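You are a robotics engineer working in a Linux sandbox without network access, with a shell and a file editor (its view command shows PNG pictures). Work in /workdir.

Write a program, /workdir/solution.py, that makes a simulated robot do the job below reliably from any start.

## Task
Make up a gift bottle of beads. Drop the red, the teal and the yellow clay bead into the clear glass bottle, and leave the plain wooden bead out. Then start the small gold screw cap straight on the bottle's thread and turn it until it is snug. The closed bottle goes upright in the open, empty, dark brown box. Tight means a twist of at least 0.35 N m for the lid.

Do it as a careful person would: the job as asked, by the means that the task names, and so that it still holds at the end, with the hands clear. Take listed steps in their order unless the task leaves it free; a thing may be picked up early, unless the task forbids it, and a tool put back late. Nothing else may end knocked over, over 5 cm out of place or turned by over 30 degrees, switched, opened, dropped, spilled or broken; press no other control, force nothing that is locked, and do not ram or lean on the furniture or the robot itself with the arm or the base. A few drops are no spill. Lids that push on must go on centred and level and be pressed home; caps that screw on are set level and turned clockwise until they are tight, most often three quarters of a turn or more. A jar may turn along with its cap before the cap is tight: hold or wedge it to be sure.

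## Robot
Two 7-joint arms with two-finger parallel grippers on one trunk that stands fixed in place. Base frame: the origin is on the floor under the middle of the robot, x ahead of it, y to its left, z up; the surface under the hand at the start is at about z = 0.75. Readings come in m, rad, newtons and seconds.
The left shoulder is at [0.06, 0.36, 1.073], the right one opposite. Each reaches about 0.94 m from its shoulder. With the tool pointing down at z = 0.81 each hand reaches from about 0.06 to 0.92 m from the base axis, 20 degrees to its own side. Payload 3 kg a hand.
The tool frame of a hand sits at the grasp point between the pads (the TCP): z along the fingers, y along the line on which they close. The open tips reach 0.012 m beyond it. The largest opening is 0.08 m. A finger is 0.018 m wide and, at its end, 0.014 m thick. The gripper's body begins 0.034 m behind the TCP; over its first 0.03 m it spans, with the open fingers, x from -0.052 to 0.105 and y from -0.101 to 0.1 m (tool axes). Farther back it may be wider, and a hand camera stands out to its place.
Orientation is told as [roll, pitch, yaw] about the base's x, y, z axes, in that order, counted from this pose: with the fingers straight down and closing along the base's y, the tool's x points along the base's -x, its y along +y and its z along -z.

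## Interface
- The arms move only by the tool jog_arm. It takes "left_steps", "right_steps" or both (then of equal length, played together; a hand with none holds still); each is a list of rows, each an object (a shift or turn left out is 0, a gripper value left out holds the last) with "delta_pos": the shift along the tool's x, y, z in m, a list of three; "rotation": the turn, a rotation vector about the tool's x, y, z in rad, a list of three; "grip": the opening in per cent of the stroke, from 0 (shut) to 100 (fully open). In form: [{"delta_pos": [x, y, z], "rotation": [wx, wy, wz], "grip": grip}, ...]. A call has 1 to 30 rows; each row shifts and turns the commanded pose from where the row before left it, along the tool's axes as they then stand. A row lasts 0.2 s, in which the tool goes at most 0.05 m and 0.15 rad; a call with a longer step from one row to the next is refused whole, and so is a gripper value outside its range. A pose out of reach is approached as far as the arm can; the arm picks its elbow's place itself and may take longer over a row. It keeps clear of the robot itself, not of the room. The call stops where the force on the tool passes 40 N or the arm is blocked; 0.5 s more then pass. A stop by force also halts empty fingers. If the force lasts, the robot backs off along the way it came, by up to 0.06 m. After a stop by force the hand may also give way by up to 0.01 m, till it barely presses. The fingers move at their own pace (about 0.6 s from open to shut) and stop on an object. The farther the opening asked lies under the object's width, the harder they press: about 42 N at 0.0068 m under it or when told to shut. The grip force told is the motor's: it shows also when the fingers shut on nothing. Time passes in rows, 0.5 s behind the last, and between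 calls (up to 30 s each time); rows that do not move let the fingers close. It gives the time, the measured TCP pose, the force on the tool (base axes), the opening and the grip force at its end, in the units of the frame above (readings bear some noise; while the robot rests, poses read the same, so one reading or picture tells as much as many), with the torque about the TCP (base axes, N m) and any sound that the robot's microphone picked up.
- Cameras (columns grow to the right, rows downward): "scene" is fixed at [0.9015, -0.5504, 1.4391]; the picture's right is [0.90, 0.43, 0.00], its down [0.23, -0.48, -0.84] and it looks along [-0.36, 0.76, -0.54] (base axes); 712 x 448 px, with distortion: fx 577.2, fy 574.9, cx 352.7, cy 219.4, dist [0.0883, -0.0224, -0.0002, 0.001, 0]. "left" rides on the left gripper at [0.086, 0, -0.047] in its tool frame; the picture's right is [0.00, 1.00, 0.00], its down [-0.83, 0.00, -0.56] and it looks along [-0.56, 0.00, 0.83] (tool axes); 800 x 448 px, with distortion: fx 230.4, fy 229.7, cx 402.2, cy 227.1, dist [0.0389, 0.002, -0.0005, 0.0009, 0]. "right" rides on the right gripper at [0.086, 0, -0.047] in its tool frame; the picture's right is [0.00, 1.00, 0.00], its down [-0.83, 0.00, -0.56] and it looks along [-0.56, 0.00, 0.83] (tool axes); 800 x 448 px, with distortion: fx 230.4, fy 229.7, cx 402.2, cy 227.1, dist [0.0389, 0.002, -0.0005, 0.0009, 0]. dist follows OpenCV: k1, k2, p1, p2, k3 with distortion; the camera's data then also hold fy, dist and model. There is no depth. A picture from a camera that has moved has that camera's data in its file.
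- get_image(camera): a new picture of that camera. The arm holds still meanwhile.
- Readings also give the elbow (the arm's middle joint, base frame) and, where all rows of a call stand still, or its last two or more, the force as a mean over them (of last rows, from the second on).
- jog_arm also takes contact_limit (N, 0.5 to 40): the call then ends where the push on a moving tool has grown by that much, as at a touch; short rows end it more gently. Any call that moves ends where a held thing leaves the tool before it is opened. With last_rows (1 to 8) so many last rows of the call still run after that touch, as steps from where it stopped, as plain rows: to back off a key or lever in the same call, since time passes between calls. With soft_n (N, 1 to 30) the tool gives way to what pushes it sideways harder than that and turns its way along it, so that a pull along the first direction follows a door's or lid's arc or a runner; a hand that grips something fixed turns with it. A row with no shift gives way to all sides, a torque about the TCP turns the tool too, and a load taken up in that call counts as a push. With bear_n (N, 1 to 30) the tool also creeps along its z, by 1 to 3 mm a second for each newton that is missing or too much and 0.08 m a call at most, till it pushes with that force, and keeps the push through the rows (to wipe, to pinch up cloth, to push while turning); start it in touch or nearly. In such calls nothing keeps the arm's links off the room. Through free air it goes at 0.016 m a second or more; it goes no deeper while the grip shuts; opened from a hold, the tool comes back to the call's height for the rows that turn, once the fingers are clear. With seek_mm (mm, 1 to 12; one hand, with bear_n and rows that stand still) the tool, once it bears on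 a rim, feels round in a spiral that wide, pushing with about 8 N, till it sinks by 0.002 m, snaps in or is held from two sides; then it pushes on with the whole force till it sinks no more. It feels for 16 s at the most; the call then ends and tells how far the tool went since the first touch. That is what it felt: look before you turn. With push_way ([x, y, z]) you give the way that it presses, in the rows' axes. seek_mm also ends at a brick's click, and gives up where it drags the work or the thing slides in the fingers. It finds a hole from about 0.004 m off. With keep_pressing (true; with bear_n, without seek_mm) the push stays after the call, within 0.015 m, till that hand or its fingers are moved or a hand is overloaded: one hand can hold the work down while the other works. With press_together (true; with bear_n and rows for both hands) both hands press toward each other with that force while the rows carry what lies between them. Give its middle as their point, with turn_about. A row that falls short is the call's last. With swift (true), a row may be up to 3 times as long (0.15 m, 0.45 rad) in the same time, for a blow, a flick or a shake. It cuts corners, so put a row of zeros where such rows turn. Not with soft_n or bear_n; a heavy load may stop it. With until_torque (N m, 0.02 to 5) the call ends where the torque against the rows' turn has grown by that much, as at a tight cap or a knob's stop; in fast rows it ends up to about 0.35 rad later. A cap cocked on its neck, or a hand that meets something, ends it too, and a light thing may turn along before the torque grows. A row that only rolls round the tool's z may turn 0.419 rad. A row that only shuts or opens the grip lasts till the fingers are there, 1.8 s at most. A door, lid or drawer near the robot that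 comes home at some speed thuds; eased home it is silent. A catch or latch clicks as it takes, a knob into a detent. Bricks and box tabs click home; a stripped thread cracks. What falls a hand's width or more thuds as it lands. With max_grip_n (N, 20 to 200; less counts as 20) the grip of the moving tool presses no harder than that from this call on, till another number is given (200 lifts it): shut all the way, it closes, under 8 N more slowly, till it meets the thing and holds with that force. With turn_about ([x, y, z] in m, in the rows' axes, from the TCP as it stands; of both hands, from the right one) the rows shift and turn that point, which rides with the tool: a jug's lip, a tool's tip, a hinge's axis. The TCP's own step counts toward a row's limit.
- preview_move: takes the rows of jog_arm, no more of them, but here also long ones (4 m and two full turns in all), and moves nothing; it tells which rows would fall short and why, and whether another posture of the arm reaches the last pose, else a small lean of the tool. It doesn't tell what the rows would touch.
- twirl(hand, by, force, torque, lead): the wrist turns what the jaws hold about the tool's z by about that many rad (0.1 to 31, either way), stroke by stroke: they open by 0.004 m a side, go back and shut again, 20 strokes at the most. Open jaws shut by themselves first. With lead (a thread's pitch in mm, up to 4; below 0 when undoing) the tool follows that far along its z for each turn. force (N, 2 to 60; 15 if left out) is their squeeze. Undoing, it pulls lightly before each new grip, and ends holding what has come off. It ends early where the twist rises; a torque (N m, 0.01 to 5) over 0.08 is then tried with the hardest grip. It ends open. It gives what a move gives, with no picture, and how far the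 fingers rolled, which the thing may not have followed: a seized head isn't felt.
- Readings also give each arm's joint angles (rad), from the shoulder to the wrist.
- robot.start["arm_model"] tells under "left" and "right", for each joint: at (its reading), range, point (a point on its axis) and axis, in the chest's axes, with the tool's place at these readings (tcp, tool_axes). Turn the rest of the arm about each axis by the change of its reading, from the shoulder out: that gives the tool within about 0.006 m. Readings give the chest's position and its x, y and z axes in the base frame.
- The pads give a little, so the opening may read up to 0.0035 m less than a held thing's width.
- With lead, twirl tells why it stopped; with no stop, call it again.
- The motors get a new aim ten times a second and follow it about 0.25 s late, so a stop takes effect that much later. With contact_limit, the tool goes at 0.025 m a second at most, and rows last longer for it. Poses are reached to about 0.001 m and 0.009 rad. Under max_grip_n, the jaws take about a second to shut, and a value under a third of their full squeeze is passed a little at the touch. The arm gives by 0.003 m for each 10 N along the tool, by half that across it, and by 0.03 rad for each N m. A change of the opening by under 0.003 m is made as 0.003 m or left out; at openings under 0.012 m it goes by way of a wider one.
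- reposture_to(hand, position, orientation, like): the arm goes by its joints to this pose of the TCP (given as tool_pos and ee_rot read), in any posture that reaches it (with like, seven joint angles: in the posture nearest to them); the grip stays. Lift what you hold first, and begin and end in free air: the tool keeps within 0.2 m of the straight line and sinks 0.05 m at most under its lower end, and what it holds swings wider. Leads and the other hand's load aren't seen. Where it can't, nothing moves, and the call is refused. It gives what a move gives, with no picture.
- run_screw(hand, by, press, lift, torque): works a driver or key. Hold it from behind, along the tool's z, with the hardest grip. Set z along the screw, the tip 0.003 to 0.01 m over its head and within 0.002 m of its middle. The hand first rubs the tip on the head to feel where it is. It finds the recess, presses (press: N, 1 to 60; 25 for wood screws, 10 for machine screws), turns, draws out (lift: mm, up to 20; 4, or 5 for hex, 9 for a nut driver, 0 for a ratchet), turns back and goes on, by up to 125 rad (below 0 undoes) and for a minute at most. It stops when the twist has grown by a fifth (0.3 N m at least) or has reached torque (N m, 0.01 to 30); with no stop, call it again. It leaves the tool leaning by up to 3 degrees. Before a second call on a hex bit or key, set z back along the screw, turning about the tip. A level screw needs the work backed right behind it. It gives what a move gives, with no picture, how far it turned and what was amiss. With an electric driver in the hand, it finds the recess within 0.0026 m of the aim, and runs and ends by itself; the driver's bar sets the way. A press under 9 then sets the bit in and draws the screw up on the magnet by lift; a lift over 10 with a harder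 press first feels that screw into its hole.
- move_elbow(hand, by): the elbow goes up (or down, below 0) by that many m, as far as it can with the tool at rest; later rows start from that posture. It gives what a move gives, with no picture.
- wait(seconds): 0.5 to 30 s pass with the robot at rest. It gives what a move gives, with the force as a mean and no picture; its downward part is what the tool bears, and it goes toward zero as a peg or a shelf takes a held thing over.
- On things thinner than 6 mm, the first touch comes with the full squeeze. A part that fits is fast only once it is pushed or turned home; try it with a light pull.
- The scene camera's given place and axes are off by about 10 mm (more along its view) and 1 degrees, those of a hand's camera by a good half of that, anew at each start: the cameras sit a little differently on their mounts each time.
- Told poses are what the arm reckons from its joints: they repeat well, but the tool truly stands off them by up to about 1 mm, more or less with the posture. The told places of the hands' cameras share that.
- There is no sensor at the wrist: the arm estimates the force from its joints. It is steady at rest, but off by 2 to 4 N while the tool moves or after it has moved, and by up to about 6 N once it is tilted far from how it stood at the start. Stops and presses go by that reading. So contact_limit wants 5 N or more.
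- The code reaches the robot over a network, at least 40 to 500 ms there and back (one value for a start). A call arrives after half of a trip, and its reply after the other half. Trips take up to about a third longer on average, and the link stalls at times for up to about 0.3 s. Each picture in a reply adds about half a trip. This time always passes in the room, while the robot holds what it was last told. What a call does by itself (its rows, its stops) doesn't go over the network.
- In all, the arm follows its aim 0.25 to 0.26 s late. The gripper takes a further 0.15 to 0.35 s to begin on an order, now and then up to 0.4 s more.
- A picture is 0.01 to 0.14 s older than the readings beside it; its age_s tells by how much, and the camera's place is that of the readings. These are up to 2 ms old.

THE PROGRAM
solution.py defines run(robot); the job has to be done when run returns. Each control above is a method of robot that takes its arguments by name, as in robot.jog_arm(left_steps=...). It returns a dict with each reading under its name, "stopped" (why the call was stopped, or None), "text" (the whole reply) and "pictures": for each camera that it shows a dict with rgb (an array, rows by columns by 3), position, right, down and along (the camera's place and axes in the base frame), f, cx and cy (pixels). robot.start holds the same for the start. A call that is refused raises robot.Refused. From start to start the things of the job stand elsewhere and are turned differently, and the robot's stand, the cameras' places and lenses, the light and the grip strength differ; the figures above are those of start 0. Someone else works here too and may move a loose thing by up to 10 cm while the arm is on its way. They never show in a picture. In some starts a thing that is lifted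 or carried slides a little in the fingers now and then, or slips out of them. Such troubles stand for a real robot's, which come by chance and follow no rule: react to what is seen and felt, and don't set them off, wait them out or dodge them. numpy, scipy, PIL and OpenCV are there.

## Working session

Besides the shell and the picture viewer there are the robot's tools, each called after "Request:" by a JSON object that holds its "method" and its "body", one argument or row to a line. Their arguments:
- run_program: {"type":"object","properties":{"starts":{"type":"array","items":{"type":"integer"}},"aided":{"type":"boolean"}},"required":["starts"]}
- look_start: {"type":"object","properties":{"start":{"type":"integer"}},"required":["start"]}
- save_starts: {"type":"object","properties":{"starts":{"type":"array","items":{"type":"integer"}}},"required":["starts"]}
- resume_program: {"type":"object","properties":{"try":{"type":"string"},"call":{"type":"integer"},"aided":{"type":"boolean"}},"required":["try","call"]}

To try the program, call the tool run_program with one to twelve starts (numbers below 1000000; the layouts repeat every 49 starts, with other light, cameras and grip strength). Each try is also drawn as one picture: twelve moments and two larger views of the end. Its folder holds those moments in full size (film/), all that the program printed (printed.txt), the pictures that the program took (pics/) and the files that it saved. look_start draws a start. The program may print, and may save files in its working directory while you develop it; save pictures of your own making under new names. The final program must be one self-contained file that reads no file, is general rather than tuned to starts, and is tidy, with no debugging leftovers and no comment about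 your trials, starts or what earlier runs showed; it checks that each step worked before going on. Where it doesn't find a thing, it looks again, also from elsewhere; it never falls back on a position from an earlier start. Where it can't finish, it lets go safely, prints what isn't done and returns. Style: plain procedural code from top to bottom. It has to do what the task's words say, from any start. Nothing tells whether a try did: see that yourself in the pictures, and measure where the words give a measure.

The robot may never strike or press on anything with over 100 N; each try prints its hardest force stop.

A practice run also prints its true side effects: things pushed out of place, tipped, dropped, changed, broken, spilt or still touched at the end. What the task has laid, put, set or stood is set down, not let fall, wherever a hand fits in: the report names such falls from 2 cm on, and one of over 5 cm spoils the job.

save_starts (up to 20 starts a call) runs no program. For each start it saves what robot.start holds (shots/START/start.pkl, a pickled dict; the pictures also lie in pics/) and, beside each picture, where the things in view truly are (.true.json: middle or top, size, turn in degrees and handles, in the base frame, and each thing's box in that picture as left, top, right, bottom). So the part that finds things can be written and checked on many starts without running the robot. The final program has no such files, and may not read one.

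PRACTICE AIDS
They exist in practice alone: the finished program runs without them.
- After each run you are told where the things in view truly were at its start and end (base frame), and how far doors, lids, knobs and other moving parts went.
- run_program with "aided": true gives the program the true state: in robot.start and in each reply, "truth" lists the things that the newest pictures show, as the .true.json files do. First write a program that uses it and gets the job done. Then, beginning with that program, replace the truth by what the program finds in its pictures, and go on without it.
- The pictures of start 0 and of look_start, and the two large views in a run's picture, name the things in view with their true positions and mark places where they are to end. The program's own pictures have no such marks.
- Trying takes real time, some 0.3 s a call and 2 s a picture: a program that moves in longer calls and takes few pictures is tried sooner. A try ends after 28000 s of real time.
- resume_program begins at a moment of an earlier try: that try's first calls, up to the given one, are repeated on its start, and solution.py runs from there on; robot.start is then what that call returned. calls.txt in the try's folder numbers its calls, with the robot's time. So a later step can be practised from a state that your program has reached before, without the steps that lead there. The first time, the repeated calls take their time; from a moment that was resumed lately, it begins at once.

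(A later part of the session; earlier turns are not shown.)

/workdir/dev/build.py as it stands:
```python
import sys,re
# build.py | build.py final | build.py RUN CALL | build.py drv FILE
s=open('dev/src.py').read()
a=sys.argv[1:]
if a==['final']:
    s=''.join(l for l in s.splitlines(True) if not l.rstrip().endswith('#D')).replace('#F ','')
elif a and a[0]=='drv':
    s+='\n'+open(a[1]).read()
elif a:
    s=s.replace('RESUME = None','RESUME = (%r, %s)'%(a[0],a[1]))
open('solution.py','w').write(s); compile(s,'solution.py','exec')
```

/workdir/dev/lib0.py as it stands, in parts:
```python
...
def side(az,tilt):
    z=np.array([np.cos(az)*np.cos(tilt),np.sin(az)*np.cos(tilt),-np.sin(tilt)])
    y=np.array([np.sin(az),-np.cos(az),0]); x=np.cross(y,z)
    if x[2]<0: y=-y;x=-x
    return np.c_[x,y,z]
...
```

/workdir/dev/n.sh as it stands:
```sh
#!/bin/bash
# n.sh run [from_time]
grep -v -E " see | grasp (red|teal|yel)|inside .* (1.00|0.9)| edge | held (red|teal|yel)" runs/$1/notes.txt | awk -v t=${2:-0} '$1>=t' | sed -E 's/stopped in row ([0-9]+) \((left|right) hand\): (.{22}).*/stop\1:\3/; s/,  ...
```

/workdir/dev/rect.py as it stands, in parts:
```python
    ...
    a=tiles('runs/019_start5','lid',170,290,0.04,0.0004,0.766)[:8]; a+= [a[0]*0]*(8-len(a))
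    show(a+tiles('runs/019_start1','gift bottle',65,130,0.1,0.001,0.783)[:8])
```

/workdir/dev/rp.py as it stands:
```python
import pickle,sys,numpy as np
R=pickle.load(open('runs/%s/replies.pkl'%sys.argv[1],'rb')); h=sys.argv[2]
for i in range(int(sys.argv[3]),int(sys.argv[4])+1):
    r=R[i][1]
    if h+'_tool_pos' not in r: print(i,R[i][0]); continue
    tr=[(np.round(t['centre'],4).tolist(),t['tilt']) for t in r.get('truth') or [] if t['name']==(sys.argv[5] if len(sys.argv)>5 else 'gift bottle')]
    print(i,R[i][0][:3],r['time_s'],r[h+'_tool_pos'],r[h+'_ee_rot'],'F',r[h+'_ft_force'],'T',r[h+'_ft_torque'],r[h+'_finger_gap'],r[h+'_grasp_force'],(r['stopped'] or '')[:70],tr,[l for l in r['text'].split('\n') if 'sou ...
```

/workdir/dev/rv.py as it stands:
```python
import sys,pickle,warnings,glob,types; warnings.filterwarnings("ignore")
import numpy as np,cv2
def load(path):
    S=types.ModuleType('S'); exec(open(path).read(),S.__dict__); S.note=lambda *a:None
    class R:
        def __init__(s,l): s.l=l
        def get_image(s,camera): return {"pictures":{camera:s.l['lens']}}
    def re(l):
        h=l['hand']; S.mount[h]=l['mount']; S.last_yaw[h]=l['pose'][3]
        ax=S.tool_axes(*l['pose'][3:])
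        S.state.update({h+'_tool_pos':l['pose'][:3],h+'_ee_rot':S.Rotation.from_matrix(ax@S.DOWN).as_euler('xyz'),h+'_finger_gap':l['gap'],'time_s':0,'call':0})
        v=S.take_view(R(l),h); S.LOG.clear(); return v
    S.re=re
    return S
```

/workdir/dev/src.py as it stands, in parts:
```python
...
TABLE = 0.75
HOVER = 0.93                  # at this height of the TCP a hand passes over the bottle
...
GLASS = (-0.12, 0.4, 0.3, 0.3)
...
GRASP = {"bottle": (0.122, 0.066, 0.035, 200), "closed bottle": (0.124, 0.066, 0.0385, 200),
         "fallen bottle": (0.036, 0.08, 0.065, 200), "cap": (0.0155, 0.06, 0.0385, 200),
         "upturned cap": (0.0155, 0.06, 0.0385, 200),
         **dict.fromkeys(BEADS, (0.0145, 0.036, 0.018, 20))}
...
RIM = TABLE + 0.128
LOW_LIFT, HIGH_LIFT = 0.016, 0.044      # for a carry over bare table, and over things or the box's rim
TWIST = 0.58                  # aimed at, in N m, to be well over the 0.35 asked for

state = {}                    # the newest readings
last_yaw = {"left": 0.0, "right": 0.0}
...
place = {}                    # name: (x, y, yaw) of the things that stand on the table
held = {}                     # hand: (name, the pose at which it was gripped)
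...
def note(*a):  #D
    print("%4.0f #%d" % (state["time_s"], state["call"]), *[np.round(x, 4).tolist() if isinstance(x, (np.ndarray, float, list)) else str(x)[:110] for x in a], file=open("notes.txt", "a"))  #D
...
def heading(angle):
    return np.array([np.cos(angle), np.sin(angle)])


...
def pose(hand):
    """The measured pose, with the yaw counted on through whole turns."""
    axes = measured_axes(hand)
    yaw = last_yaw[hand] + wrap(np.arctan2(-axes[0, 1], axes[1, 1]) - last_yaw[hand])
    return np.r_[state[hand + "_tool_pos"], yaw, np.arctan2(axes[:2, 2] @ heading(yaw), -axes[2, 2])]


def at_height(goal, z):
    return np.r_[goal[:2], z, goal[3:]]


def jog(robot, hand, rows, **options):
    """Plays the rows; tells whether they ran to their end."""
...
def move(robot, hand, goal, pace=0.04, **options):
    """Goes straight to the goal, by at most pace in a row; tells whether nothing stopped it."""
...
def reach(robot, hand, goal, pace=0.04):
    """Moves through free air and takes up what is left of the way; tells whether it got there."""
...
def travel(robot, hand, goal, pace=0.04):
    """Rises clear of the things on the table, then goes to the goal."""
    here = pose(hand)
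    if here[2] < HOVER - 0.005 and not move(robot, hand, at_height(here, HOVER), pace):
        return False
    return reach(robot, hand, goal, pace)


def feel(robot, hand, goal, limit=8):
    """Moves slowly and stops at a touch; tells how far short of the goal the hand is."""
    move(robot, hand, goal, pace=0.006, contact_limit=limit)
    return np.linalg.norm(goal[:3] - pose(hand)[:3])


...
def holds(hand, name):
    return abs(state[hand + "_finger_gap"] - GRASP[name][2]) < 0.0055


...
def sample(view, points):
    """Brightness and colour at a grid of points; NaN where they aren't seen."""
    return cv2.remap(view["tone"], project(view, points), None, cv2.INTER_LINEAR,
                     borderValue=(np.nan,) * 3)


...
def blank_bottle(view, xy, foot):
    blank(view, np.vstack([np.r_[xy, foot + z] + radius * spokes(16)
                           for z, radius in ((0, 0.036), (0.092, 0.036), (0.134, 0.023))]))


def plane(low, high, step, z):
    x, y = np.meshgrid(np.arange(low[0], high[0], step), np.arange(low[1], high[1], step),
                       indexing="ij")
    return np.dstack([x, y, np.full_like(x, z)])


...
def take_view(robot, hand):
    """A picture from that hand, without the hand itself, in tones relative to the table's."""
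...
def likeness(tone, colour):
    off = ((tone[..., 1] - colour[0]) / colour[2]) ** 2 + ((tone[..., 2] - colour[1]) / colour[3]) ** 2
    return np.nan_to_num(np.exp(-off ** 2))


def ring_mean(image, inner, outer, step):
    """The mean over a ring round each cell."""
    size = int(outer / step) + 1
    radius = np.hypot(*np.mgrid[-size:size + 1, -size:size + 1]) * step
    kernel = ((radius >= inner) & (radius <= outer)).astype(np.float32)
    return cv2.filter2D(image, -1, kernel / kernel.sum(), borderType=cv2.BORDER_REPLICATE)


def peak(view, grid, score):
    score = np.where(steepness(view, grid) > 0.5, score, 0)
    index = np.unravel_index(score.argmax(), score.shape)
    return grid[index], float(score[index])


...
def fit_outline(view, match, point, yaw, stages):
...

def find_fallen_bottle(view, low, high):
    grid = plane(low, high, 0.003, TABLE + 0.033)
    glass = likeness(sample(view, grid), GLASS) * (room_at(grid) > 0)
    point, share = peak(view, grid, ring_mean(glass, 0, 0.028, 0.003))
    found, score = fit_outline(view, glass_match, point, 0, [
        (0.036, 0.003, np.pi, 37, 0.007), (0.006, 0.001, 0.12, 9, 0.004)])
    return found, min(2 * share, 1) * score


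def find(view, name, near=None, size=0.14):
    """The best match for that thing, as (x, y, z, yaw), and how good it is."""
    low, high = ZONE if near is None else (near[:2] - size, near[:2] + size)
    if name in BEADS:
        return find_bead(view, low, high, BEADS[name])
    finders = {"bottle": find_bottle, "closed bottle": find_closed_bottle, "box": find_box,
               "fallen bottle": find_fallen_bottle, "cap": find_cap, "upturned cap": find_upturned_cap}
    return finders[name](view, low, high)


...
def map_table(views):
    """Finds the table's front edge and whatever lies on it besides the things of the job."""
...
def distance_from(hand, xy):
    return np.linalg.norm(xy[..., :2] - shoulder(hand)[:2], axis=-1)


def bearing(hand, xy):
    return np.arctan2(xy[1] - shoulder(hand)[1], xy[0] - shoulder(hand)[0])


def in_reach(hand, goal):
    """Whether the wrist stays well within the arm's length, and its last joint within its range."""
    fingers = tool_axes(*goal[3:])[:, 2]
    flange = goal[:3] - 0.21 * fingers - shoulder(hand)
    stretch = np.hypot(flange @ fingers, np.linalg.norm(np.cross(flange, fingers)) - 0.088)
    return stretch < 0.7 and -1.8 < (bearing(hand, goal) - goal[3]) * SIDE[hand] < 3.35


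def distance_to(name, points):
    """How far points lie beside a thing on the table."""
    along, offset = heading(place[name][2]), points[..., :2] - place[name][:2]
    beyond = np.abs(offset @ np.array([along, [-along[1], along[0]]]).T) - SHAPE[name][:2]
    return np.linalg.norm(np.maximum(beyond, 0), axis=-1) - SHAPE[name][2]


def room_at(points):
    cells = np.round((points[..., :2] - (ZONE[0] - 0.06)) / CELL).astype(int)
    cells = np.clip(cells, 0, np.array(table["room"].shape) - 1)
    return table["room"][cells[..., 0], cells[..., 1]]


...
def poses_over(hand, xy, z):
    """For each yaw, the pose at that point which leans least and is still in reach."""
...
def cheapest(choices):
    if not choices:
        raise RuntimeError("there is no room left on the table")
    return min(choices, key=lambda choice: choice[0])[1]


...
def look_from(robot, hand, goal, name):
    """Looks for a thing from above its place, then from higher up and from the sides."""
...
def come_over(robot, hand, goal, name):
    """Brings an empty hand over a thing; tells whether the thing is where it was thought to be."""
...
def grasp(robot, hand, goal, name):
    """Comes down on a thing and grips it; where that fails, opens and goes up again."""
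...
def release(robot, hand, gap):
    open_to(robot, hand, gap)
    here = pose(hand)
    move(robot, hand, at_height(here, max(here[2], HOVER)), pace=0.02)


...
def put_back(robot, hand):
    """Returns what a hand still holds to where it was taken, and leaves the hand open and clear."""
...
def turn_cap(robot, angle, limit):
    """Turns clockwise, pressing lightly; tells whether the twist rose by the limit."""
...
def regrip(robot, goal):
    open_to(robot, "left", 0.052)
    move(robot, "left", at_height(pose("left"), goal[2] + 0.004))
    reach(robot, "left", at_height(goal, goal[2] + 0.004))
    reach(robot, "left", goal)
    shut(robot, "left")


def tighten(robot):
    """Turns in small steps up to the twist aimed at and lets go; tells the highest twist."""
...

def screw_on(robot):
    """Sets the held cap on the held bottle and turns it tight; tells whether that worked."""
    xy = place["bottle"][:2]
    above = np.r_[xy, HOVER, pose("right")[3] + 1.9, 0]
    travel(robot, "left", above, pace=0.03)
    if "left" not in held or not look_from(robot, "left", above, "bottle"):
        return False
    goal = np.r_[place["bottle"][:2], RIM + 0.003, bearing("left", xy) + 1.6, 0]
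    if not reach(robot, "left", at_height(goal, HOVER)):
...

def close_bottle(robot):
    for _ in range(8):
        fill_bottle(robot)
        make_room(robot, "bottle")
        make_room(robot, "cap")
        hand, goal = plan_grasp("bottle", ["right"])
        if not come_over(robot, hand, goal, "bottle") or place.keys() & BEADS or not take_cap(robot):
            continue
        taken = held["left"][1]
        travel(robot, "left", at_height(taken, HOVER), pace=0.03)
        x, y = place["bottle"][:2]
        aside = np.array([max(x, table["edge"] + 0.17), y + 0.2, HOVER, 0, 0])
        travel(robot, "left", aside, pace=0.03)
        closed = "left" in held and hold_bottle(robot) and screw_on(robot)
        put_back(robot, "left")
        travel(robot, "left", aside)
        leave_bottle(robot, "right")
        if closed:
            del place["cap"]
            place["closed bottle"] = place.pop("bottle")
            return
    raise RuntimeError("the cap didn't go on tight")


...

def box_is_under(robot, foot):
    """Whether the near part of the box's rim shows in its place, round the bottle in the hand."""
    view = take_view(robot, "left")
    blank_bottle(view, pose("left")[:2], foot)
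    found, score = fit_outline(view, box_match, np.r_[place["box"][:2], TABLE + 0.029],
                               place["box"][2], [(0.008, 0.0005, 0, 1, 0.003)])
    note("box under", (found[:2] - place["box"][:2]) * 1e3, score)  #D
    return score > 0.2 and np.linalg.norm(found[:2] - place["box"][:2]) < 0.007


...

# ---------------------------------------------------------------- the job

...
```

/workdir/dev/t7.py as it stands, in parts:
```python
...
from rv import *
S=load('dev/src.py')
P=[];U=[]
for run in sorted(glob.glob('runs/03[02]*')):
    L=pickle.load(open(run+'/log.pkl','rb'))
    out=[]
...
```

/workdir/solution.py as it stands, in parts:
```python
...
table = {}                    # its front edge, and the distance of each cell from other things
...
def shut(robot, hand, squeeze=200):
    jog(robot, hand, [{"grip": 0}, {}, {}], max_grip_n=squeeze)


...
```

```bash
cd /workdir && dev/n.sh 033_start14 285 | head -12; python dev/rp.py 033_start14 left 165 190 lid | cut -c1-210 | grep -v "^1[0-9][0-9] get" | awk '{$2="";print}' | sed -E 's/stopped in row ([0-9]+) \(left hand\):/S\1/' | head -14;  for r in runs/03[023]*; do echo -n "$r "; grep -E " (turn|touch|seek) " $r/notes.txt | sed -E 's/.* (turn|touch|seek) \[[^,]*, [^,]*, ([^,]*), ([^,]*),.*/\1 \2 \3/; s/touch/T/; s/turn //; s/seek/S/' | tr '\n' '|'; echo; done
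```

```text
 286 #164 hold [0.6103 -0.1463 0.8035 -1.9688 -1.5408] [0.61 -0.1461 0.8035 -1.9761 -1.5393] 0.0652 26.2
 289 #167 held cap ([1.3 -0.1 5.3] 0)
 295 #169 touch [0.6112 -0.1438 0.8943 0.856 -0.003] stop9:the force on the tool 
 312 #170 seek [0.613 -0.1442 0.885 0.847 0.002] [1.8 -0.4 -9.3] None [-2.6 5.4 10.1]
 319 #171 turn [0.6125 -0.146 0.8835 -1.555 -0.003] [-3.2 2.3 7.9] 0.426 0.0389 None
 324 #172 turn [0.6128 -0.1452 0.8822 -3.6142 0.005] [2.6 0.4 0.9] 0.104 0.0385 stop22:the torque grew by the
 354 #190 tighten [0.35 0.43 0.43 0.45 0.45 0.51 0.56 0.56 0.6] shed 0.52 0.8818
 393 #215 grasp closed bottle left [0.6112 -0.1451 0.874 -0.4743 0.0] gap 0.0396 F 26.0
 403 #220 held closed bottle ([0.4 0.4 60.6] 1)
 403 #220 box under [-0.0 0.5] 0.3909
 406 #221 box down 0 [-0.0008 0.0003 0.0021 -0.0067 0.002] stop8:the force on the tool 
 409 #225 box under [-0.5 2.0] 0.3754
165  288.1 [0.6121, -0.1444, 0.9298] [0.002, -0.002, -0.072] F [1.4, 1.4, 1.1] T [-0.2, 0.23, 0.1] 0.0389 25.9 [([0.611, -0.144, 0.924], 0)] []
166  289.1 [0.6113, -0.145, 0.9303] [-0.004, 0.003, -0.078] F [1.9, 0.5, 1.9] T [-0.06, 0.24, -0.03] 0.0389 26.2 [([0.61, -0.145, 0.925], 0)] []
168  291.8 [0.6107, -0.1443, 0.9305] [0.0, 0.002, 0.857] F [1.0, 1.0, 0.5] T [-0.02, 0.2, 0.08] 0.0389 25.7 [([0.61, -0.145, 0.921], 1)] []
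169  294.6 [0.6112, -0.1438, 0.8943] [0.0, 0.003, 0.856] F [0.6, -0.3, 0.5] T [0.1, 0.13, 0.28] 0.0389 25.7 S9 the force on the tool changed by as much [([0.611, -0.145, 0.886], 10
170  312.3 [0.613, -0.1442, 0.885] [0.009, -0.002, 0.847] F [-2.6, 5.4, 10.1] T [0.07, 0.39, 0.03] 0.0389 25.5 [([0.612, -0.145, 0.877], 1)] []
171  318.7 [0.6125, -0.146, 0.8835] [-0.008, 0.003, -1.555] F [-3.2, 2.3, 7.9] T [-0.03, 0.39, 0.09] 0.0389 25.6 [([0.612, -0.145, 0.875], 1)] []
172  324.1 [0.6128, -0.1452, 0.8822] [0.004, -0.005, 2.669] F [2.6, 0.4, 0.9] T [-0.03, 0.51, -0.12] 0.0385 25.9 S22 the torque grew by the amount asked; th [([0.612, -0.145, 0.874
173  325.4 [0.6128, -0.1452, 0.8823] [0.004, -0.005, 2.679] F [3.3, 0.5, 0.9] T [-0.07, 0.38, 0.02] 0.0515 0.1 [([0.612, -0.145, 0.874], 0)] []
174  326.4 [0.6127, -0.1452, 0.8855] [0.004, -0.005, 2.677] F [1.8, 0.7, 0.3] T [-0.06, 0.27, 0.02] 0.0515 0.0 [([0.612, -0.145, 0.874], 0)] []
175  333.2 [0.6127, -0.1455, 0.8852] [0.005, -0.002, 0.581] F [2.6, 0.9, 0.2] T [0.05, 0.33, 0.01] 0.0515 0.2 [([0.612, -0.145, 0.874], 0)] []
176  334.5 [0.6123, -0.1454, 0.8855] [0.002, -0.007, 0.859] F [1.6, 0.2, 0.4] T [-0.08, 0.35, -0.02] 0.0515 0.0 [([0.612, -0.145, 0.874], 0)] []
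177  335.5 [0.6125, -0.1438, 0.8853] [-0.004, 0.003, 0.857] F [0.8, 0.7, 1.5] T [-0.15, 0.29, -0.04] 0.0515 0.0 [([0.612, -0.145, 0.874], 0)] []
178  336.5 [0.6115, -0.144, 0.8855] [0.005, 0.0, 0.857] F [0.5, 0.1, 0.7] T [-0.17, 0.2, -0.06] 0.0515 0.1 [([0.612, -0.145, 0.874], 0)] []
179  337.4 [0.6117, -0.1443, 0.8815] [0.005, 0.0, 0.857] F [1.2, -0.1, 0.7] T [-0.02, 0.21, -0.08] 0.0515 0.1 [([0.612, -0.145, 0.874], 0)] []
runs/030_start10 T 0.8961 1.014|S 0.887 1.012|0.8853 -1.39|0.885 -1.82|0.8804 -0.307|
runs/030_start11 T 0.8855 0.989|0.8841 -1.41|0.8826 -3.4662|
runs/030_start12 T 0.8829 0.864|0.8811 -1.536|0.8798 -3.4592|
runs/030_start4 T 0.8936 0.946|S 0.8842 0.944|0.884 0.642|0.8805 -1.454|0.8796 -2.795|
runs/030_start6 T 0.8863 1.181|0.8848 -1.218|0.8834 -3.3152|
runs/030_start7 T 0.8928 0.916|S 0.8835 0.916|0.8822 -1.482|0.881 -3.4991|
runs/030_start8 T 0.8827 0.991|0.8811 -1.408|0.8799 -3.4422|
runs/030_start9 T 0.8932 0.81|S 0.8838 0.81|0.8826 -1.4|0.8799 -1.035|
runs/032_start13 T 0.8931 0.888|S 0.8835 0.888|0.8821 -1.508|0.8808 -3.5642|
runs/032_start14 
runs/032_start15 T 0.8845 0.885|0.8824 -1.509|0.881 -3.7772|
runs/032_start16 T 0.8831 0.939|0.8817 -1.459|0.8802 -3.4012|
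runs/032_start17 T 0.8835 1.01|0.882 -1.386|0.882 -1.574|0.8806 -0.398|
runs/032_start18 T 0.885 0.939|0.8834 -1.459|0.8824 -3.4162|
runs/032_start19 T 0.883 0.885|0.8812 -1.508|0.8795 -3.5202|
runs/032_start20 T 0.8832 1.131|0.8819 -1.262|0.8816 -1.625|0.8809 0.906|0.8812 0.325|
runs/032_start21 T 0.8835 1.014|0.8821 -1.381|0.8808 -3.4452|
runs/033_start14 T 0.8943 0.856|S 0.885 0.847|0.8835 -1.555|0.8822 -3.6142|
runs/033_start22 T 0.8926 1.173|S 0.8831 1.173|0.8814 -1.222|0.8801 -3.2221|
runs/033_start23 T 0.8908 1.005|S 0.8857 0.992|0.884 -1.407|0.8825 -3.4972|
runs/033_start24 T 0.8835 0.855|0.8819 -1.534|0.8811 -3.6252|
runs/033_start25 T 0.892 0.915|S 0.8827 0.913|0.8813 -1.487|0.88 -3.2743|
runs/033_start26 T 0.8828 0.963|0.8811 -1.426|0.8801 -3.103|
runs/033_start27 T 0.8837 0.918|0.8823 -1.482|0.8813 -2.882|0.8807 0.627|
runs/033_start28 T 0.8927 0.857|S 0.8836 0.862|0.8818 -1.532|0.8804 -3.4852|
runs/033_start29 T 0.8838 0.932|0.8826 -1.464|0.8814 -3.4422|
```

```bash
cd /workdir && cp dev/src.py dev/src_033.py && python - <<'E'
s=open('dev/src.py').read()
def rep(a,b,n=1):
    global s
    assert s.count(a)==n,(a,s.count(a))
    s=s.replace(a,b)
a=s.index('def screw_on(robot):'); b=s.index('def close_bottle(robot):')
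s=s[:a]+'''def set_cap_on(robot):
    """Lowers the held cap till it sinks over the neck; tells the pose for turning it, or None."""
    xy = place["bottle"][:2]
    above = np.r_[xy, HOVER, pose("right")[3] + 1.9, 0]
    travel(robot, "left", above, pace=0.03)
    if "left" not in held or not look_from(robot, "left", above, "bottle"):
        return None
    goal = np.r_[place["bottle"][:2], RIM + 0.0035, bearing("left", xy) + 1.6, 0]
    if not reach(robot, "left", at_height(goal, HOVER)):
        return None
    feel(robot, "left", goal, limit=6)
    note("touch", pose("left"), state["stopped"], state["left_finger_gap"])  #D
    if "left" not in held:
        return None
    touch = pose("left")[2]
    if touch > RIM + 0.0115:
        jog(robot, "left", [{}] * 3, bear_n=10, seek_mm=4)
        note("seek", pose("left"), (pose("left")[2] - touch) * 1e3, state["stopped"], state["left_ft_force"])  #D
        if pose("left")[2] > max(touch - 0.004, RIM + 0.0115):
            return None
    goal[:2] = (goal[:2] + pose("left")[:2]) / 2
    return goal


def unscrew(robot, goal):
    regrip(robot, goal - [0, 0, 0, 2, 0])
    last_yaw["left"] = pose("left")[3]
    state.update(robot.twirl(hand="left", by=-8, force=40, lead=-4))
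    note("unscrewed", pose("left"), state["left_finger_gap"], state["stopped"], state["text"][-100:])  #D


def screw_on(robot):
    """Turns the cap tight on the held bottle; one that is tight too soon is cocked and comes off."""
    goal = set_cap_on(robot)
    if goal is None:
        return False
    gripped, turned = held["left"], 0
    for _ in range(6):
        risen = turn_cap(robot, 4.8, 0.25)
        turned += goal[3] - pose("left")[3]
        regrip(robot, goal)
        if risen and tighten(robot) > TWIST - 0.1:
            note("turned", turned)  #D
            if turned > LEAST_TURN:
                return True
            break
        if risen:
            turned += goal[3] - pose("left")[3]
            regrip(robot, goal)
    unscrew(robot, goal)
    if holds("left", "cap"):
        held["left"] = gripped
    return False


'''+s[b:]
rep('''TWIST = 0.58                  # aimed at, in N m, to be well over the 0.35 asked for
''','''TWIST = 0.58                  # aimed at, in N m, to be well over the 0.35 asked for
LEAST_TURN = 2.5              # a cap that sits straight turns farther than this before it is tight
''')
a=s.index('def box_is_under(robot, foot):'); b=s.index('# ---------------------------------------------------------------- the job')
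s=s[:a]+'''def box_is_under(robot, hand, foot):
    """Whether the near part of the box's rim shows in its place, round the bottle."""
    view = take_view(robot, hand)
    blank_bottle(view, pose(hand)[:2], foot)
    found, score = fit_outline(view, box_match, np.r_[place["box"][:2], TABLE + 0.029],
                               place["box"][2], [(0.008, 0.0005, 0, 1, 0.003)])
    note("box under", (found[:2] - place["box"][:2]) * 1e3, score)  #D
    return score > 0.2 and np.linalg.norm(found[:2] - place["box"][:2]) < 0.007


def lower_into_box(robot, hand, there):
    """Lowers the bottle; where its foot meets the rim, tries a little to either side."""
    lift = there[2] + HIGH_LIFT
    for shift in (0, 0.003, -0.003, 0.006, -0.006):
        goal = there + np.r_[shift * heading(place["box"][2] + np.pi / 2), 0, 0, 0]
        if not (move(robot, hand, at_height(pose(hand), lift), pace=0.01)
                and reach(robot, hand, at_height(goal, lift), pace=0.02)
                and hand in held and (shift or box_is_under(robot, hand, TABLE + HIGH_LIFT))):
            return False
        feel(robot, hand, at_height(goal, there[2] - 0.002), limit=6)
        note("box down", shift, pose(hand) - goal, state["stopped"])  #D
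        if pose(hand)[2] < there[2] + 0.014:
            release(robot, hand, 0.066)
            return True
    return False


def is_boxed(robot, hand, there):
    """Whether the cap shows at its full height over the middle of the box."""
    name = "closed bottle"
    return (look_from(robot, hand, np.r_[place[name][:2], there[2:]], name)
            and distance_to("box", place[name]) == 0 and box_is_under(robot, hand, TABLE))


def plan_boxing(name):
    """A hand and its pose over the box, with the fingers closing across the box's width."""
    choices = [(5 * abs(goal[4]) + 0.1 * abs(goal[3]) + abs(np.sin(goal[3] - place["box"][2]))
                + 2 * distance_from(hand, goal), (hand, goal))
               for hand in SIDE for goal in poses_over(hand, place["box"], TABLE + GRASP[name][0])
               if in_reach(hand, np.r_[place[name][:2], goal[2:]])]
    if not choices:
        raise RuntimeError("the box is out of reach")
    return cheapest(choices)


def box_bottle(robot):
    name = "closed bottle"
    for _ in range(6):
        hand, there = plan_boxing(name)
        goal = np.r_[place[name][:2], there[2:]]
        if not come_over(robot, hand, there, "box") or not come_over(robot, hand, goal, name):
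            continue
        there[:2], goal[:2] = place["box"][:2], place[name][:2]
        if not grasp(robot, hand, goal, name):
            continue
        if lower_into_box(robot, hand, there):
            place[name][:2] = pose(hand)[:2]
        else:
            put_back(robot, hand)
        if is_boxed(robot, hand, there):
            return
    raise RuntimeError("the bottle didn't get into the box")


'''+s[b:]
open('dev/src.py','w').write(s)
E
grep -n -E " (hold|touch|grasp cap|see box) " runs/033_start29/notes.txt | cut -c1-80; grep -n -E " (see box|tighten) " runs/033_start2[348]/notes.txt | cut -c1-80
```

```text
34: 177 #115 grasp cap left [0.6688, 0.051, 0.7655, -3.2186, -0.0] gap 0.0385 F 
35: 195 #122 grasp cap left [0.6686, 0.0516, 0.7655, -1.6478, 0.0] gap 0.0385 F 
37: 217 #136 hold [0.5636, -0.0431, 0.8035, -1.7774, -1.5408] [0.563, -0.0437, 0
40: 230 #145 touch [0.5636, -0.0394, 0.8838, 0.932, -0.005] stopped in row 9 (le
44: 284 #178 see box [0.8571, 0.2999, -1.6208] s 0.65 d 2.1 err [-0.9, 1.9]
runs/033_start23/notes.txt:44: 317 #167 tighten [0.56, 0.66] shed 0.67 0.8813
runs/033_start23/notes.txt:45: 341 #182 see box [0.6825, 0.1919, 1.4963] s 0.70 
runs/033_start24/notes.txt:43: 308 #161 tighten [0.52, 0.6] shed 0.58 0.8818
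runs/033_start24/notes.txt:44: 332 #175 see box [0.6631, 0.1404, 1.0872] s 0.76 
runs/033_start28/notes.txt:55: 316 #204 tighten [0.13, 0.31, 0.33, 0.43, 0.48, 0
runs/033_start28/notes.txt:56: 337 #218 see box [0.6118, 0.1263, 1.2617] s 0.70 
```

```bash
cd /workdir && sed -i 's/by=-8, force=40, lead=-4/by=-8, force=40, torque=1, lead=-4/' dev/src.py && python dev/build.py 033_start29 136 && python - <<'E'
s=open('solution.py').read()
s=s.replace('LEAST_TURN = 2.5','LEAST_TURN = 9').replace('    regrip(robot, goal - [0, 0, 0, 2, 0])','    globals()["LEAST_TURN"] = 2.5\n    regrip(robot, goal - [0, 0, 0, 2, 0])')
open('solution.py','w').write(s)
E
```

```text
(no output)
```

Request:
{"method": "resume_program", "body": {
  "try": "033_start29",
  "call": 136,
  "aided": true
}}

```text
start 29: the program ran to its end; ended at 491 s after 129 calls; force stops 0; side effects: none; picture: runs/034_start29/film.png
truly, at the start (base frame, m): clay bead middle [0.527, -0.166, 0.758], turned -168.0 degrees; gift bottle middle [0.677, -0.27, 0.814], turned -163.0 degrees; clay bead middle [0.601, -0.148, 0.758], turned 11.0 degrees; clay bead middle [0.579, -0.369, 0.758], turned 52.0 degrees; kraft gift box inside top [0.858, 0.298, 0.752], turned -93.0 degrees; wood bead middle [0.59, -0.33, 0.758], turned 0.0 degrees; lid middle [0.67, 0.05, 0.758], turned 0.0 degrees
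truly, at the end (base frame, m): clay bead middle [0.859, 0.317, 0.766], turned 178.0 degrees; gift bottle middle [0.858, 0.297, 0.816], turned -165.0 degrees; clay bead middle [0.865, 0.298, 0.764], turned -52.0 degrees; clay bead middle [0.841, 0.296, 0.766], turned 52.0 degrees; kraft gift box inside top [0.858, 0.298, 0.752], turned -93.0 degrees; wood bead middle [0.59, -0.33, 0.758], turned 0.0 degrees
truly, parts that move: glue gun trigger slides from 0 (shut) to 14 (open) mm: -0 at the start, -0 to -0 on the way, -0 at the end; roller embosser folder turns from 0 (shut) to 110 (open) degrees: -0 at the start, -0 to -0 on the way, -0 at the end; roller embosser plate slides from 0 (shut) to 250 (open) mm: 0 at the start, 0 to 0 on the way, 0 at the end; resin lamp start button slides from 0 (shut) to 2 (open) mm: -0 at the start, -0 to -0 on the way, -0 at the end; paint shaker power switch turns from -7 (shut) to 7 (open) degrees: -7 at the start, -7 to -7 on the way, -7 at the end; resin lamp tray slides from 0 (shut) to 115 (open) mm: 0 at the start, 0 to 0 on the way, 0 at the end; paint shaker cup slides from 0 (shut) to 3 (open) mm: -0 at the start, -0 to -0 on the way, -0 at the end; resin lamp power switch turns from -7 (shut) to 7 (open) degrees: -7 at the start, -7 to -7 on the way, -7 at the end
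done
```

```bash
cd /workdir && dev/n.sh 034_start29 215; python - <<'E'
import pickle
R=pickle.load(open('runs/034_start29/replies.pkl','rb'))
for i,(k,r) in enumerate(R):
    if k=='twirl': print(i,[l for l in r['text'].split('\n') if not l.startswith(('left_','right_','chest'))],[(t['centre'],t['tilt']) for t in r['truth'] if t['name']=='lid'])
E
```

```text
 217 #136 hold [0.5636 -0.0431 0.8035 -1.7774 -1.5408] [0.563 -0.0437 0.8035 -1.774 -1.541] 0.0648 42.8
 235 #139 held cap ([0.4 -1.0 7.3] 0)
 241 #142 touch [0.563 -0.0398 0.884 0.93 0.0] stop9:the force on the tool 
 246 #143 turn [0.5638 -0.0396 0.8825 -1.471 0.003] [-2.5 4.4 5.0] -0.088 0.0385 None
 251 #144 turn [0.5644 -0.04 0.8812 -3.5272 -0.009] [-2.4 1.6 1.1] -0.426 0.0385 stop22:the torque grew by the
 273 #159 tighten [0.45 0.42 0.49 0.53 0.54 0.59] shed 0.60 0.881
 273 #159 turned 4.4557
 303 #164 unscrewed [0.5635 -0.038 0.8907 1.546 0.002] 0.0382 it has come off its thread and is still held 0 0.0 1.0]]
fingers rolled: -5.76
strokes: 3
stopped: it has come off its thread and is still held
 317 #168 set down [0.6686 0.0516 0.7655 -1.6478 0.0] [0.6685 0.0513 0.7665 -1.653 -0.003] stop28:the force on the tool 
 362 #191 grasp cap left [0.667 0.0515 0.7655 -3.2186 -0.0] gap 0.0389 F 42.5
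 378 #196 grasp cap left [0.6669 0.0522 0.7655 -1.6478 0.0] gap 0.0382 F 43.2
 400 #210 hold [0.5638 -0.0435 0.8035 -1.7782 -1.5408] [0.5642 -0.044 0.8028 -1.782 -1.543] 0.0648 42.5
 402 #212 held cap ([0.1 -1.0 5.4] 0)
 406 #214 touch [0.5646 -0.0404 0.8821 0.934 0.002] None 0.0382
 413 #215 turn [0.5651 -0.0404 0.8808 -1.462 -0.004] [-1.3 3.6 6.5] -0.204 0.0382 None
 418 #216 turn [0.5652 -0.04 0.8794 -3.4892 0.003] [-1.9 2.4 0.7] -0.408 0.0382 stop22:the torque grew by the
 440 #230 tighten [0.37 0.42 0.43 0.5 0.53 0.59] shed 0.71 0.8817
 440 #230 turned 4.4169
 473 #253 grasp closed bottle left [0.5653 -0.0406 0.8745 -0.7649 0.1] gap 0.0396 F 42.7
 481 #257 held closed bottle ([4.4 -0.8 60.2] 0)
 481 #257 box under [-0.5 0.5] 0.4816
 484 #258 box down 0 [0.0008 -0.0003 0.0022 -0.0046 0.0] stop8:the force on the tool 
 486 #262 box under [-1.5 -0.5] 0.4719
164 ['time_s: 302.6', 'fingers rolled: -5.76', 'strokes: 3', 'stopped: it has come off its thread and is still held'] [([0.563, -0.04, 0.883], 1)]
```

```bash
cd /workdir && cat > dev/hack_tip.py <<'E'
import sys
s=open('solution.py').read()
s=s.replace('''    lift = there[2] + HIGH_LIFT
''','''    lift = there[2] + HIGH_LIFT
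    if not table.get("tipped"):
        table["tipped"] = True
        p = pose(hand); move(robot, hand, at_height(p, p[2] + 0.02))
        move(robot, hand, p + [0, 0, 0.01, 0, %s]); state.update(robot.jog_arm(**{hand + "_steps": [{"grip": 90}, {}, {}]})); shut(robot, hand)
''' % sys.argv[1])
open('solution.py','w').write(s)
E
python dev/build.py 033_start24 175 && python dev/hack_tip.py 0.7
```

```text
(no output)
```

Request:
{"method": "resume_program", "body": {
  "try": "033_start24",
  "call": 175,
  "aided": true
}}

```text
start 24: the program ran to its end; ended at 594 s after 157 calls; force stops 0; side effects: none; picture: runs/035_start24/film.png
truly, at the start (base frame, m): clay bead middle [0.698, -0.062, 0.758], turned -27.0 degrees; gift bottle middle [0.628, -0.122, 0.814], turned 179.0 degrees; clay bead middle [0.617, -0.346, 0.758], turned 93.0 degrees; clay bead middle [0.646, -0.448, 0.758], turned -173.0 degrees; kraft gift box inside top [0.663, 0.142, 0.752], turned 62.0 degrees; wood bead middle [0.64, -0.38, 0.758], turned 0.0 degrees
truly, at the end (base frame, m): clay bead middle [0.671, 0.157, 0.764], turned -125.0 degrees; gift bottle middle [0.662, 0.14, 0.816], turned -2.0 degrees; clay bead middle [0.651, 0.156, 0.766], turned -145.0 degrees; clay bead middle [0.68, 0.138, 0.766], turned -179.0 degrees; kraft gift box inside top [0.663, 0.142, 0.752], turned 62.0 degrees; wood bead middle [0.64, -0.38, 0.758], turned 0.0 degrees; lid middle [0.662, 0.14, 0.875], turned -92.0 degrees
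truly, parts that move: roller embosser folder turns from 0 (shut) to 110 (open) degrees: -0 at the start, -0 to -0 on the way, -0 at the end; roller embosser plate slides from 0 (shut) to 250 (open) mm: 0 at the start, 0 to 0 on the way, 0 at the end
done
```

```bash
cd /workdir && cut -c1-150 runs/035_start24/notes.txt | awk '$1>=335'
```

```text
 354 #180 see closed bottle [0.6102, -0.145, 0.0] s 0.91 d 0.7 err [0.2, 0.0]
 361 #183 grasp closed bottle left [0.6102, -0.145, 0.874, 1.0279, 0.0] gap 0.0392 F 44.3
 368 #187 LOST closed bottle [0.6099, -0.1446, 0.8836, 1.0293, 0.698]
 384 #197 MISS closed bottle 0.23
 386 #199 MISS closed bottle 0.23
 388 #201 MISS closed bottle 0.20
 393 #205 see box [0.6631, 0.1406, 1.0872] s 0.75 d 0.3 err [0.1, -1.4]
 399 #209 MISS closed bottle 0.22
 401 #211 MISS closed bottle 0.22
 405 #215 MISS closed bottle 0.18
 453 #250 found fallen bottle [0.617, -0.159, 1.0772] 2 err [4.0, -2.0]
 471 #254 grasp fallen bottle right [0.617, -0.159, 0.786, 1.0772, 0.0] gap 0.0633 F 44.2
 471 #254 stand at [0.7154, -0.0119, 0.8035, -1.8515, -1.5408]
 487 #262 stood [0.7157, -0.0119, 0.8141, -1.8501, -1.5414] stopped in row 7 (right hand): the force on the tool changed by as much as was asked; the 
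 548 #305 found closed bottle [0.7064, -0.0145, 0.0] 7 err [-0.6, 0.5]
 562 #312 see box [0.6628, 0.1406, 1.0872] s 0.76 d 0.3 err [-0.2, -1.4]
 569 #317 see closed bottle [0.7077, -0.0148, 0.0] s 0.90 d 1.3 err [0.7, 0.2]
 577 #321 grasp closed bottle left [0.7077, -0.0148, 0.874, 1.1238, 0.0] gap 0.0392 F 44.0
 582 #324 held closed bottle ([0.6, 0.5, 60.5], 0)
 582 #324 box under [1.0, 1.0] 0.3519
 585 #325 box down 0 [0.0005, -0.0005, 0.002, 0.0012, 0.0] stopped in row 8 (left hand): the force on the tool changed by as much as was asked; the co
 588 #328 see closed bottle [0.664, 0.1414, 0.0] s 0.93 d 1.0 err [2.0, 1.4]
 588 #329 box under [1.0, -1.5] 0.3615
```

View /workdir/runs/035_start24/film.png

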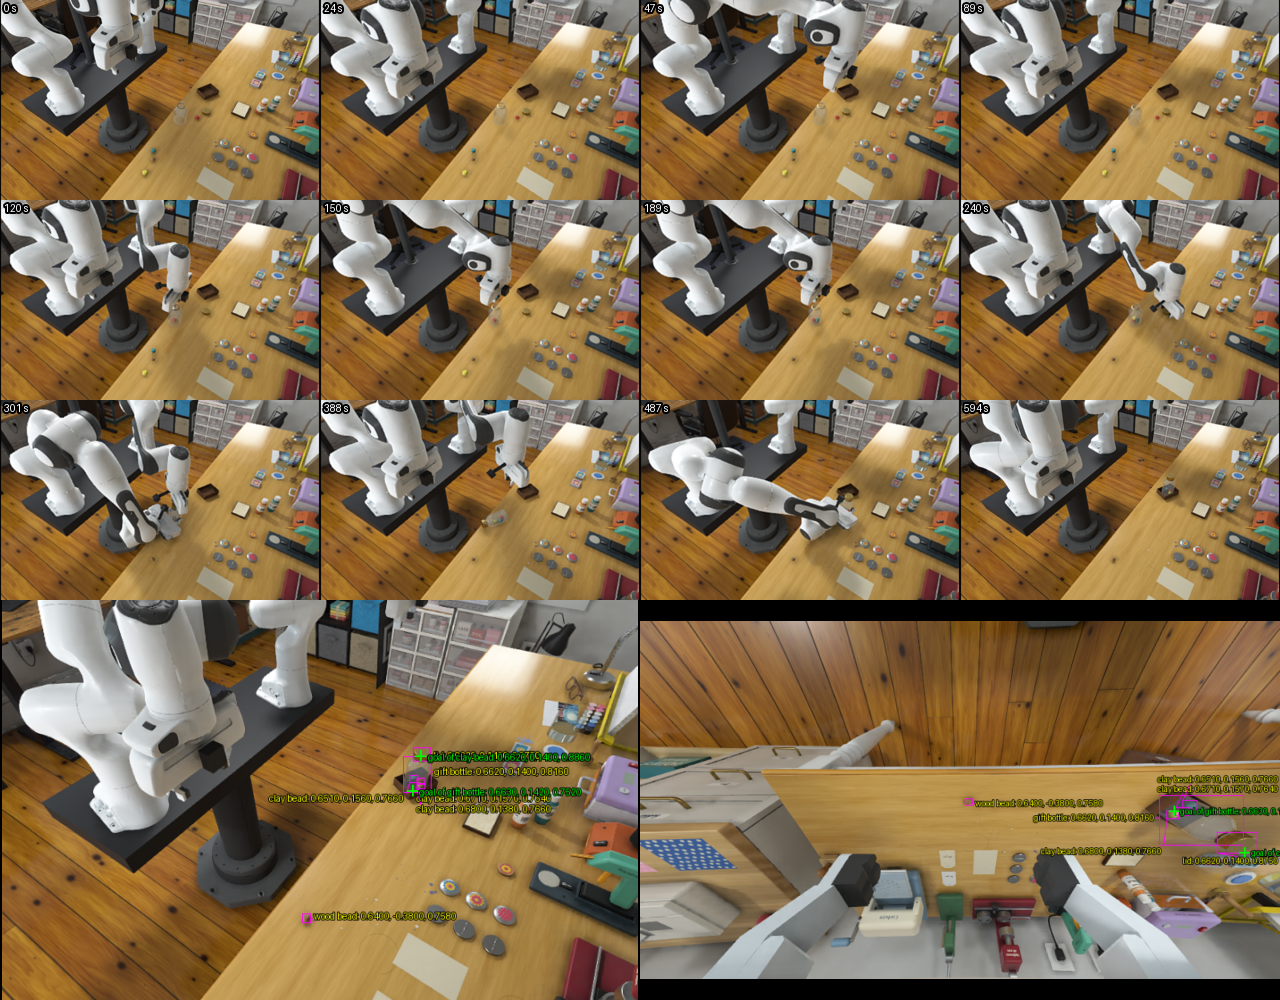

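```bash
cd /workdir && python dev/rp.py 035_start24 right 253 265 | cut -c1-230 | awk '{$2="";print}' | sed -E 's/stopped in row ([0-9]+) \(right hand\):.{40}/S\1/; s/T \[[^]]*\]//'; cat > dev/t9.py <<'E'
import sys; sys.path.insert(0,'dev')
from rv import *
import os; os.chdir('/tmp')
S=load('/workdir/dev/src.py')
for run in sys.argv[1:]:
    L=pickle.load(open('/workdir/runs/'+run+'/log.pkl','rb'))
    mt={l['hand']:l['mount'] for l in L}
    first=pickle.load(open('/workdir/runs/'+{'028_start1':'019_start1'}.get(run,run)+'/log.pkl','rb'))
    S.place.clear(); S.place.update(next(l['place'] for l in first if l['place']))
    S.map_table([S.re(dict(l,mount=mt[l['hand']])) for l in first[:10]])
    T=[];F=[]
    for l in L[10:] if first is L or run!='028_start1' else L:
        if l['held'] or l['pose'][2]<0.97: continue
        b=[t for t in l['truth'] if t['name']=='gift bottle']
        f,s=S.find(S.re(l),'fallen bottle')
        if b and b[0]['tilt']>60 and np.linalg.norm(f[:2]-b[0]['centre'][:2])<0.03: T.append('%.2f/%.0f/%.2f'%(s,np.linalg.norm(f[:2]-b[0]['centre'][:2])*1e3,f[3]))
        else: F.append('%.2f%s'%(s,'u' if b and np.linalg.norm(f[:2]-b[0]['centre'][:2])<0.12 else ''))
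    print(run,'true',T,'\n false',sorted(F)[::-1][:14])
E
python dev/t9.py 035_start24 028_start1 030_start9
```

```text
253  468.8 [0.6174, -0.1587, 0.7847] [0.002, 0.0, 1.073] F [-1.2, 0.2, -1.1]  0.0799 0.0 [([0.613, -0.157, 0.782], 91)] []
254  470.7 [0.6173, -0.1587, 0.7848] [0.002, 0.0, 1.073] F [-0.8, 0.3, -1.3]  0.0633 44.2 [([0.617, -0.159, 0.782], 90)] []
255  473.2 [0.6167, -0.1588, 0.9298] [0.002, 0.0, 1.075] F [-0.2, 0.3, -3.6]  0.0633 43.6 [([0.616, -0.159, 0.927], 90)] []
256  476.3 [0.7155, -0.0096, 0.9301] [0.002, -0.002, -0.457] F [-0.2, 0.5, -2.3]  0.0633 44.2 [([0.715, -0.009, 0.927], 90)] []
257  477.4 [0.7162, -0.0105, 0.9293] [0.0, 0.0, -0.466] F [-0.5, 0.5, -2.4]  0.0633 43.9 [([0.716, -0.01, 0.926], 90)] []
258  481.2 [0.7156, -0.0107, 0.931] [0.046, 1.545, -1.808] F [1.1, -1.2, -5.7]  0.0633 44.1 [([0.717, -0.008, 0.932], 2)] []
259  482.2 [0.7155, -0.0131, 0.9298] [-0.131, 1.536, -1.981] F [1.8, -1.6, -5.0]  0.0633 44.4 [([0.716, -0.01, 0.93], 2)] []
260  483.4 [0.7153, -0.0118, 0.9295] [0.223, 1.536, -1.629] F [1.6, -2.1, -4.8]  0.0633 44.4 [([0.716, -0.009, 0.93], 2)] []
261  484.9 [0.7151, -0.0116, 0.8405] [0.056, 1.545, -1.796] F [0.6, -0.9, -5.2]  0.0633 44.3 [([0.716, -0.009, 0.841], 2)] []
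262  487.2 [0.7157, -0.0119, 0.8141] [-0.154, 1.541, -2.004] F [1.5, -0.3, -3.2]  0.0633 43.9 S7 [([0.717, -0.009, 0.815], 2)] []
263  488.9 [0.7157, -0.0119, 0.8139] [-0.14, 1.541, -1.99] F [0.8, -0.8, -3.5]  0.0799 0.0 [([0.708, -0.011, 0.815], 1)] []
264  490.5 [0.7059, -0.0455, 0.8167] [-0.133, 1.541, -1.984] F [1.2, -0.5, -3.1]  0.0799 0.0 [([0.707, -0.015, 0.814], 0)] []
265  492.8 [0.6888, -0.1034, 0.9998] [0.155, 1.538, -1.693] F [1.2, -1.0, -5.0]  0.0799 0.0 [([0.707, -0.015, 0.814], 0)] []
035_start24 true ['0.68/18/1.05', '0.95/4/1.08', '0.67/17/-2.09', '0.94/4/1.11'] 
 false ['0.86u', '0.83', '0.83', '0.83', '0.82', '0.81u', '0.77u', '0.77', '0.74u', '0.74', '0.74', '0.73', '0.68u', '0.61u']
028_start1 true ['0.97/4/-2.82', '0.89/8/-2.85', '0.98/1/-2.79', '0.56/1/0.64', '0.76/10/-2.76', '0.97/4/-2.73', '0.97/1/-2.79', '0.56/7/0.49'] 
 false ['0.80u', '0.79', '0.78u', '0.78', '0.71u', '0.70', '0.70', '0.69', '0.58u', '0.54u', '0.44', '0.41']
030_start9 true [] 
 false ['0.86', '0.85', '0.85', '0.84', '0.84', '0.84', '0.83', '0.82', '0.82', '0.82', '0.82', '0.81u', '0.81', '0.81']
```

```bash
cd /workdir && sed -i "s/        else: F.append(.*/        else: F.append('%.2f(%.2f,%.2f)%.1f'%(s,f[0],f[1],np.nanmedian(S.sample(S.re(l),S.patch(f,0.02,0.003,f[2]))[...,0])))/; s/T.append('%.2f\/%.0f\/%.2f'%(s,/T.append('%.1f %.2f\/%.0f\/%.2f'%(np.nanmedian(S.sample(S.re(l),S.patch(f,0.02,0.003,f[2]))[...,0]),s,/" dev/t9.py && python dev/t9.py 035_start24 028_start1 030_start9
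```

```text
035_start24 true ['0.1 0.68/18/1.05', '-0.0 0.95/4/1.08', '-0.0 0.67/17/-2.09', '0.0 0.94/4/1.11'] 
 false ['0.86(0.72,-0.00)0.0', '0.83(0.88,-0.30)0.2', '0.83(0.88,-0.30)0.2', '0.83(0.87,-0.31)0.2', '0.82(0.87,-0.31)0.2', '0.81(0.73,0.02)0.1', '0.77(0.73,-0.04)0.1', '0.77(0.66,0.16)-1.2', '0.74(0.87,-0.30)-0.1', '0.74(0.73,-0.05)0.1', '0.74(0.66,0.16)-1.2', '0.73(0.87,-0.32)0.2', '0.68(0.71,-0.01)-0.0', '0.61(0.86,-0.30)0.2']
028_start1 true ['0.1 0.97/4/-2.82', '0.1 0.89/8/-2.85', '0.0 0.98/1/-2.79', '0.0 0.56/1/0.64', '0.0 0.76/10/-2.76', '-0.0 0.97/4/-2.73', '0.0 0.97/1/-2.79', '-0.0 0.56/7/0.49'] 
 false ['0.80(0.58,-0.15)0.1', '0.79(0.82,-0.21)0.2', '0.78(0.84,-0.21)0.3', '0.78(0.57,-0.15)0.1', '0.71(0.57,-0.11)0.2', '0.70(0.64,0.38)-0.9', '0.70(0.62,0.40)-0.9', '0.69(0.63,0.40)-0.9', '0.58(0.57,-0.12)0.1', '0.54(0.57,-0.13)0.1', '0.44(0.48,-0.50)0.1', '0.41(0.48,-0.48)-0.1']
030_start9 true [] 
 false ['0.86(0.83,-0.26)0.2', '0.85(0.83,-0.26)0.2', '0.85(0.82,-0.26)0.2', '0.84(0.83,-0.26)0.1', '0.84(0.82,-0.26)0.2', '0.84(0.59,0.28)-0.8', '0.83(0.59,0.26)-0.8', '0.82(0.83,-0.26)0.3', '0.82(0.59,0.26)-0.9', '0.82(0.59,0.26)-0.9', '0.82(0.58,0.28)-0.8', '0.81(0.83,-0.26)0.3', '0.81(0.83,-0.26)0.3', '0.81(0.60,-0.13)0.0']
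```

```bash
cd /workdir && python - <<'E'
s=open('dev/src.py').read()
a=s.index('def find_fallen_bottle'); b=s.index('def find(view, name')
s=s[:a]+'''def find_fallen_bottle(view, low, high):
    """Tries the bottle's outline on the three best patches of glass colour."""
    grid = plane(low, high, 0.003, TABLE + 0.033)
    tone = sample(view, grid)
    glass = likeness(tone, GLASS) * (tone[..., 0] > -0.5) * (room_at(grid) > 0)
    glass, fits = ring_mean(glass, 0, 0.028, 0.003), []
    for _ in range(3):
        point, share = peak(view, grid, glass)
        glass[np.linalg.norm(grid - point, axis=2) < 0.08] = 0
        found, score = fit_outline(view, glass_match, point, 0, [
            (0.036, 0.003, np.pi, 37, 0.007), (0.006, 0.001, 0.12, 9, 0.004)])
        fits.append((found, min(2 * share, 1) * score))
    return max(fits, key=lambda fit: fit[1])


'''+s[b:]
open('dev/src.py','w').write(s)
E
time python dev/t9.py 035_start24 028_start1 030_start9
```

```text
035_start24 true ['-0.0 0.95/11/1.08', '0.0 0.97/4/1.08', '-0.0 0.95/10/1.08', '0.0 0.98/5/1.08', '0.1 0.68/18/1.05', '-0.0 0.95/4/1.08', '-0.0 0.67/17/-2.09', '-0.1 0.82/19/1.08', '-0.0 0.96/8/1.05', '-0.0 0.95/8/1.08', '0.0 0.94/4/1.11', '-0.0 0.92/4/1.10'] 
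 false ['0.86(0.72,-0.00)0.0', '0.83(0.88,-0.30)0.2', '0.81(0.73,0.02)0.1', '0.77(0.73,-0.04)0.1', '0.74(0.73,-0.05)0.1', '0.68(0.71,-0.01)-0.0', '0.61(0.72,-0.01)-0.1', '0.58(0.72,-0.03)-0.1', '0.57(0.81,0.45)0.1', '0.56(0.51,-0.02)0.3', '0.55(0.80,0.45)0.2', '0.50(0.49,-0.31)0.1']
028_start1 true ['0.1 0.97/4/-2.82', '0.1 0.89/8/-2.85', '0.0 0.98/1/-2.79', '-0.0 0.97/4/-2.73', '0.0 0.97/1/-2.79'] 
 false ['0.81(0.49,0.38)0.3', '0.80(0.58,-0.15)0.1', '0.80(0.49,0.38)0.3', '0.79(0.82,-0.21)0.2', '0.78(0.84,-0.21)0.3', '0.78(0.84,-0.21)0.3', '0.78(0.82,-0.23)0.3', '0.78(0.57,-0.15)0.1', '0.77(0.82,-0.23)0.3', '0.71(0.82,-0.21)0.3', '0.71(0.82,-0.21)0.3', '0.59(0.82,-0.19)0.3', '0.58(0.82,-0.19)0.3', '0.58(0.57,-0.12)0.1']
030_start9 true [] 
 false ['0.86(0.83,-0.26)0.2', '0.85(0.83,-0.26)0.2', '0.85(0.82,-0.26)0.2', '0.84(0.83,-0.26)0.1', '0.84(0.82,-0.26)0.2', '0.82(0.83,-0.26)0.3', '0.81(0.83,-0.26)0.3', '0.81(0.83,-0.26)0.3', '0.81(0.60,-0.13)0.0', '0.80(0.84,-0.26)0.3', '0.80(0.83,-0.26)0.3', '0.79(0.60,-0.13)0.0', '0.79(0.60,-0.13)0.0', '0.79(0.60,-0.13)0.0']
real	0m32.739s
user	0m32.155s
sys	0m0.518s
```

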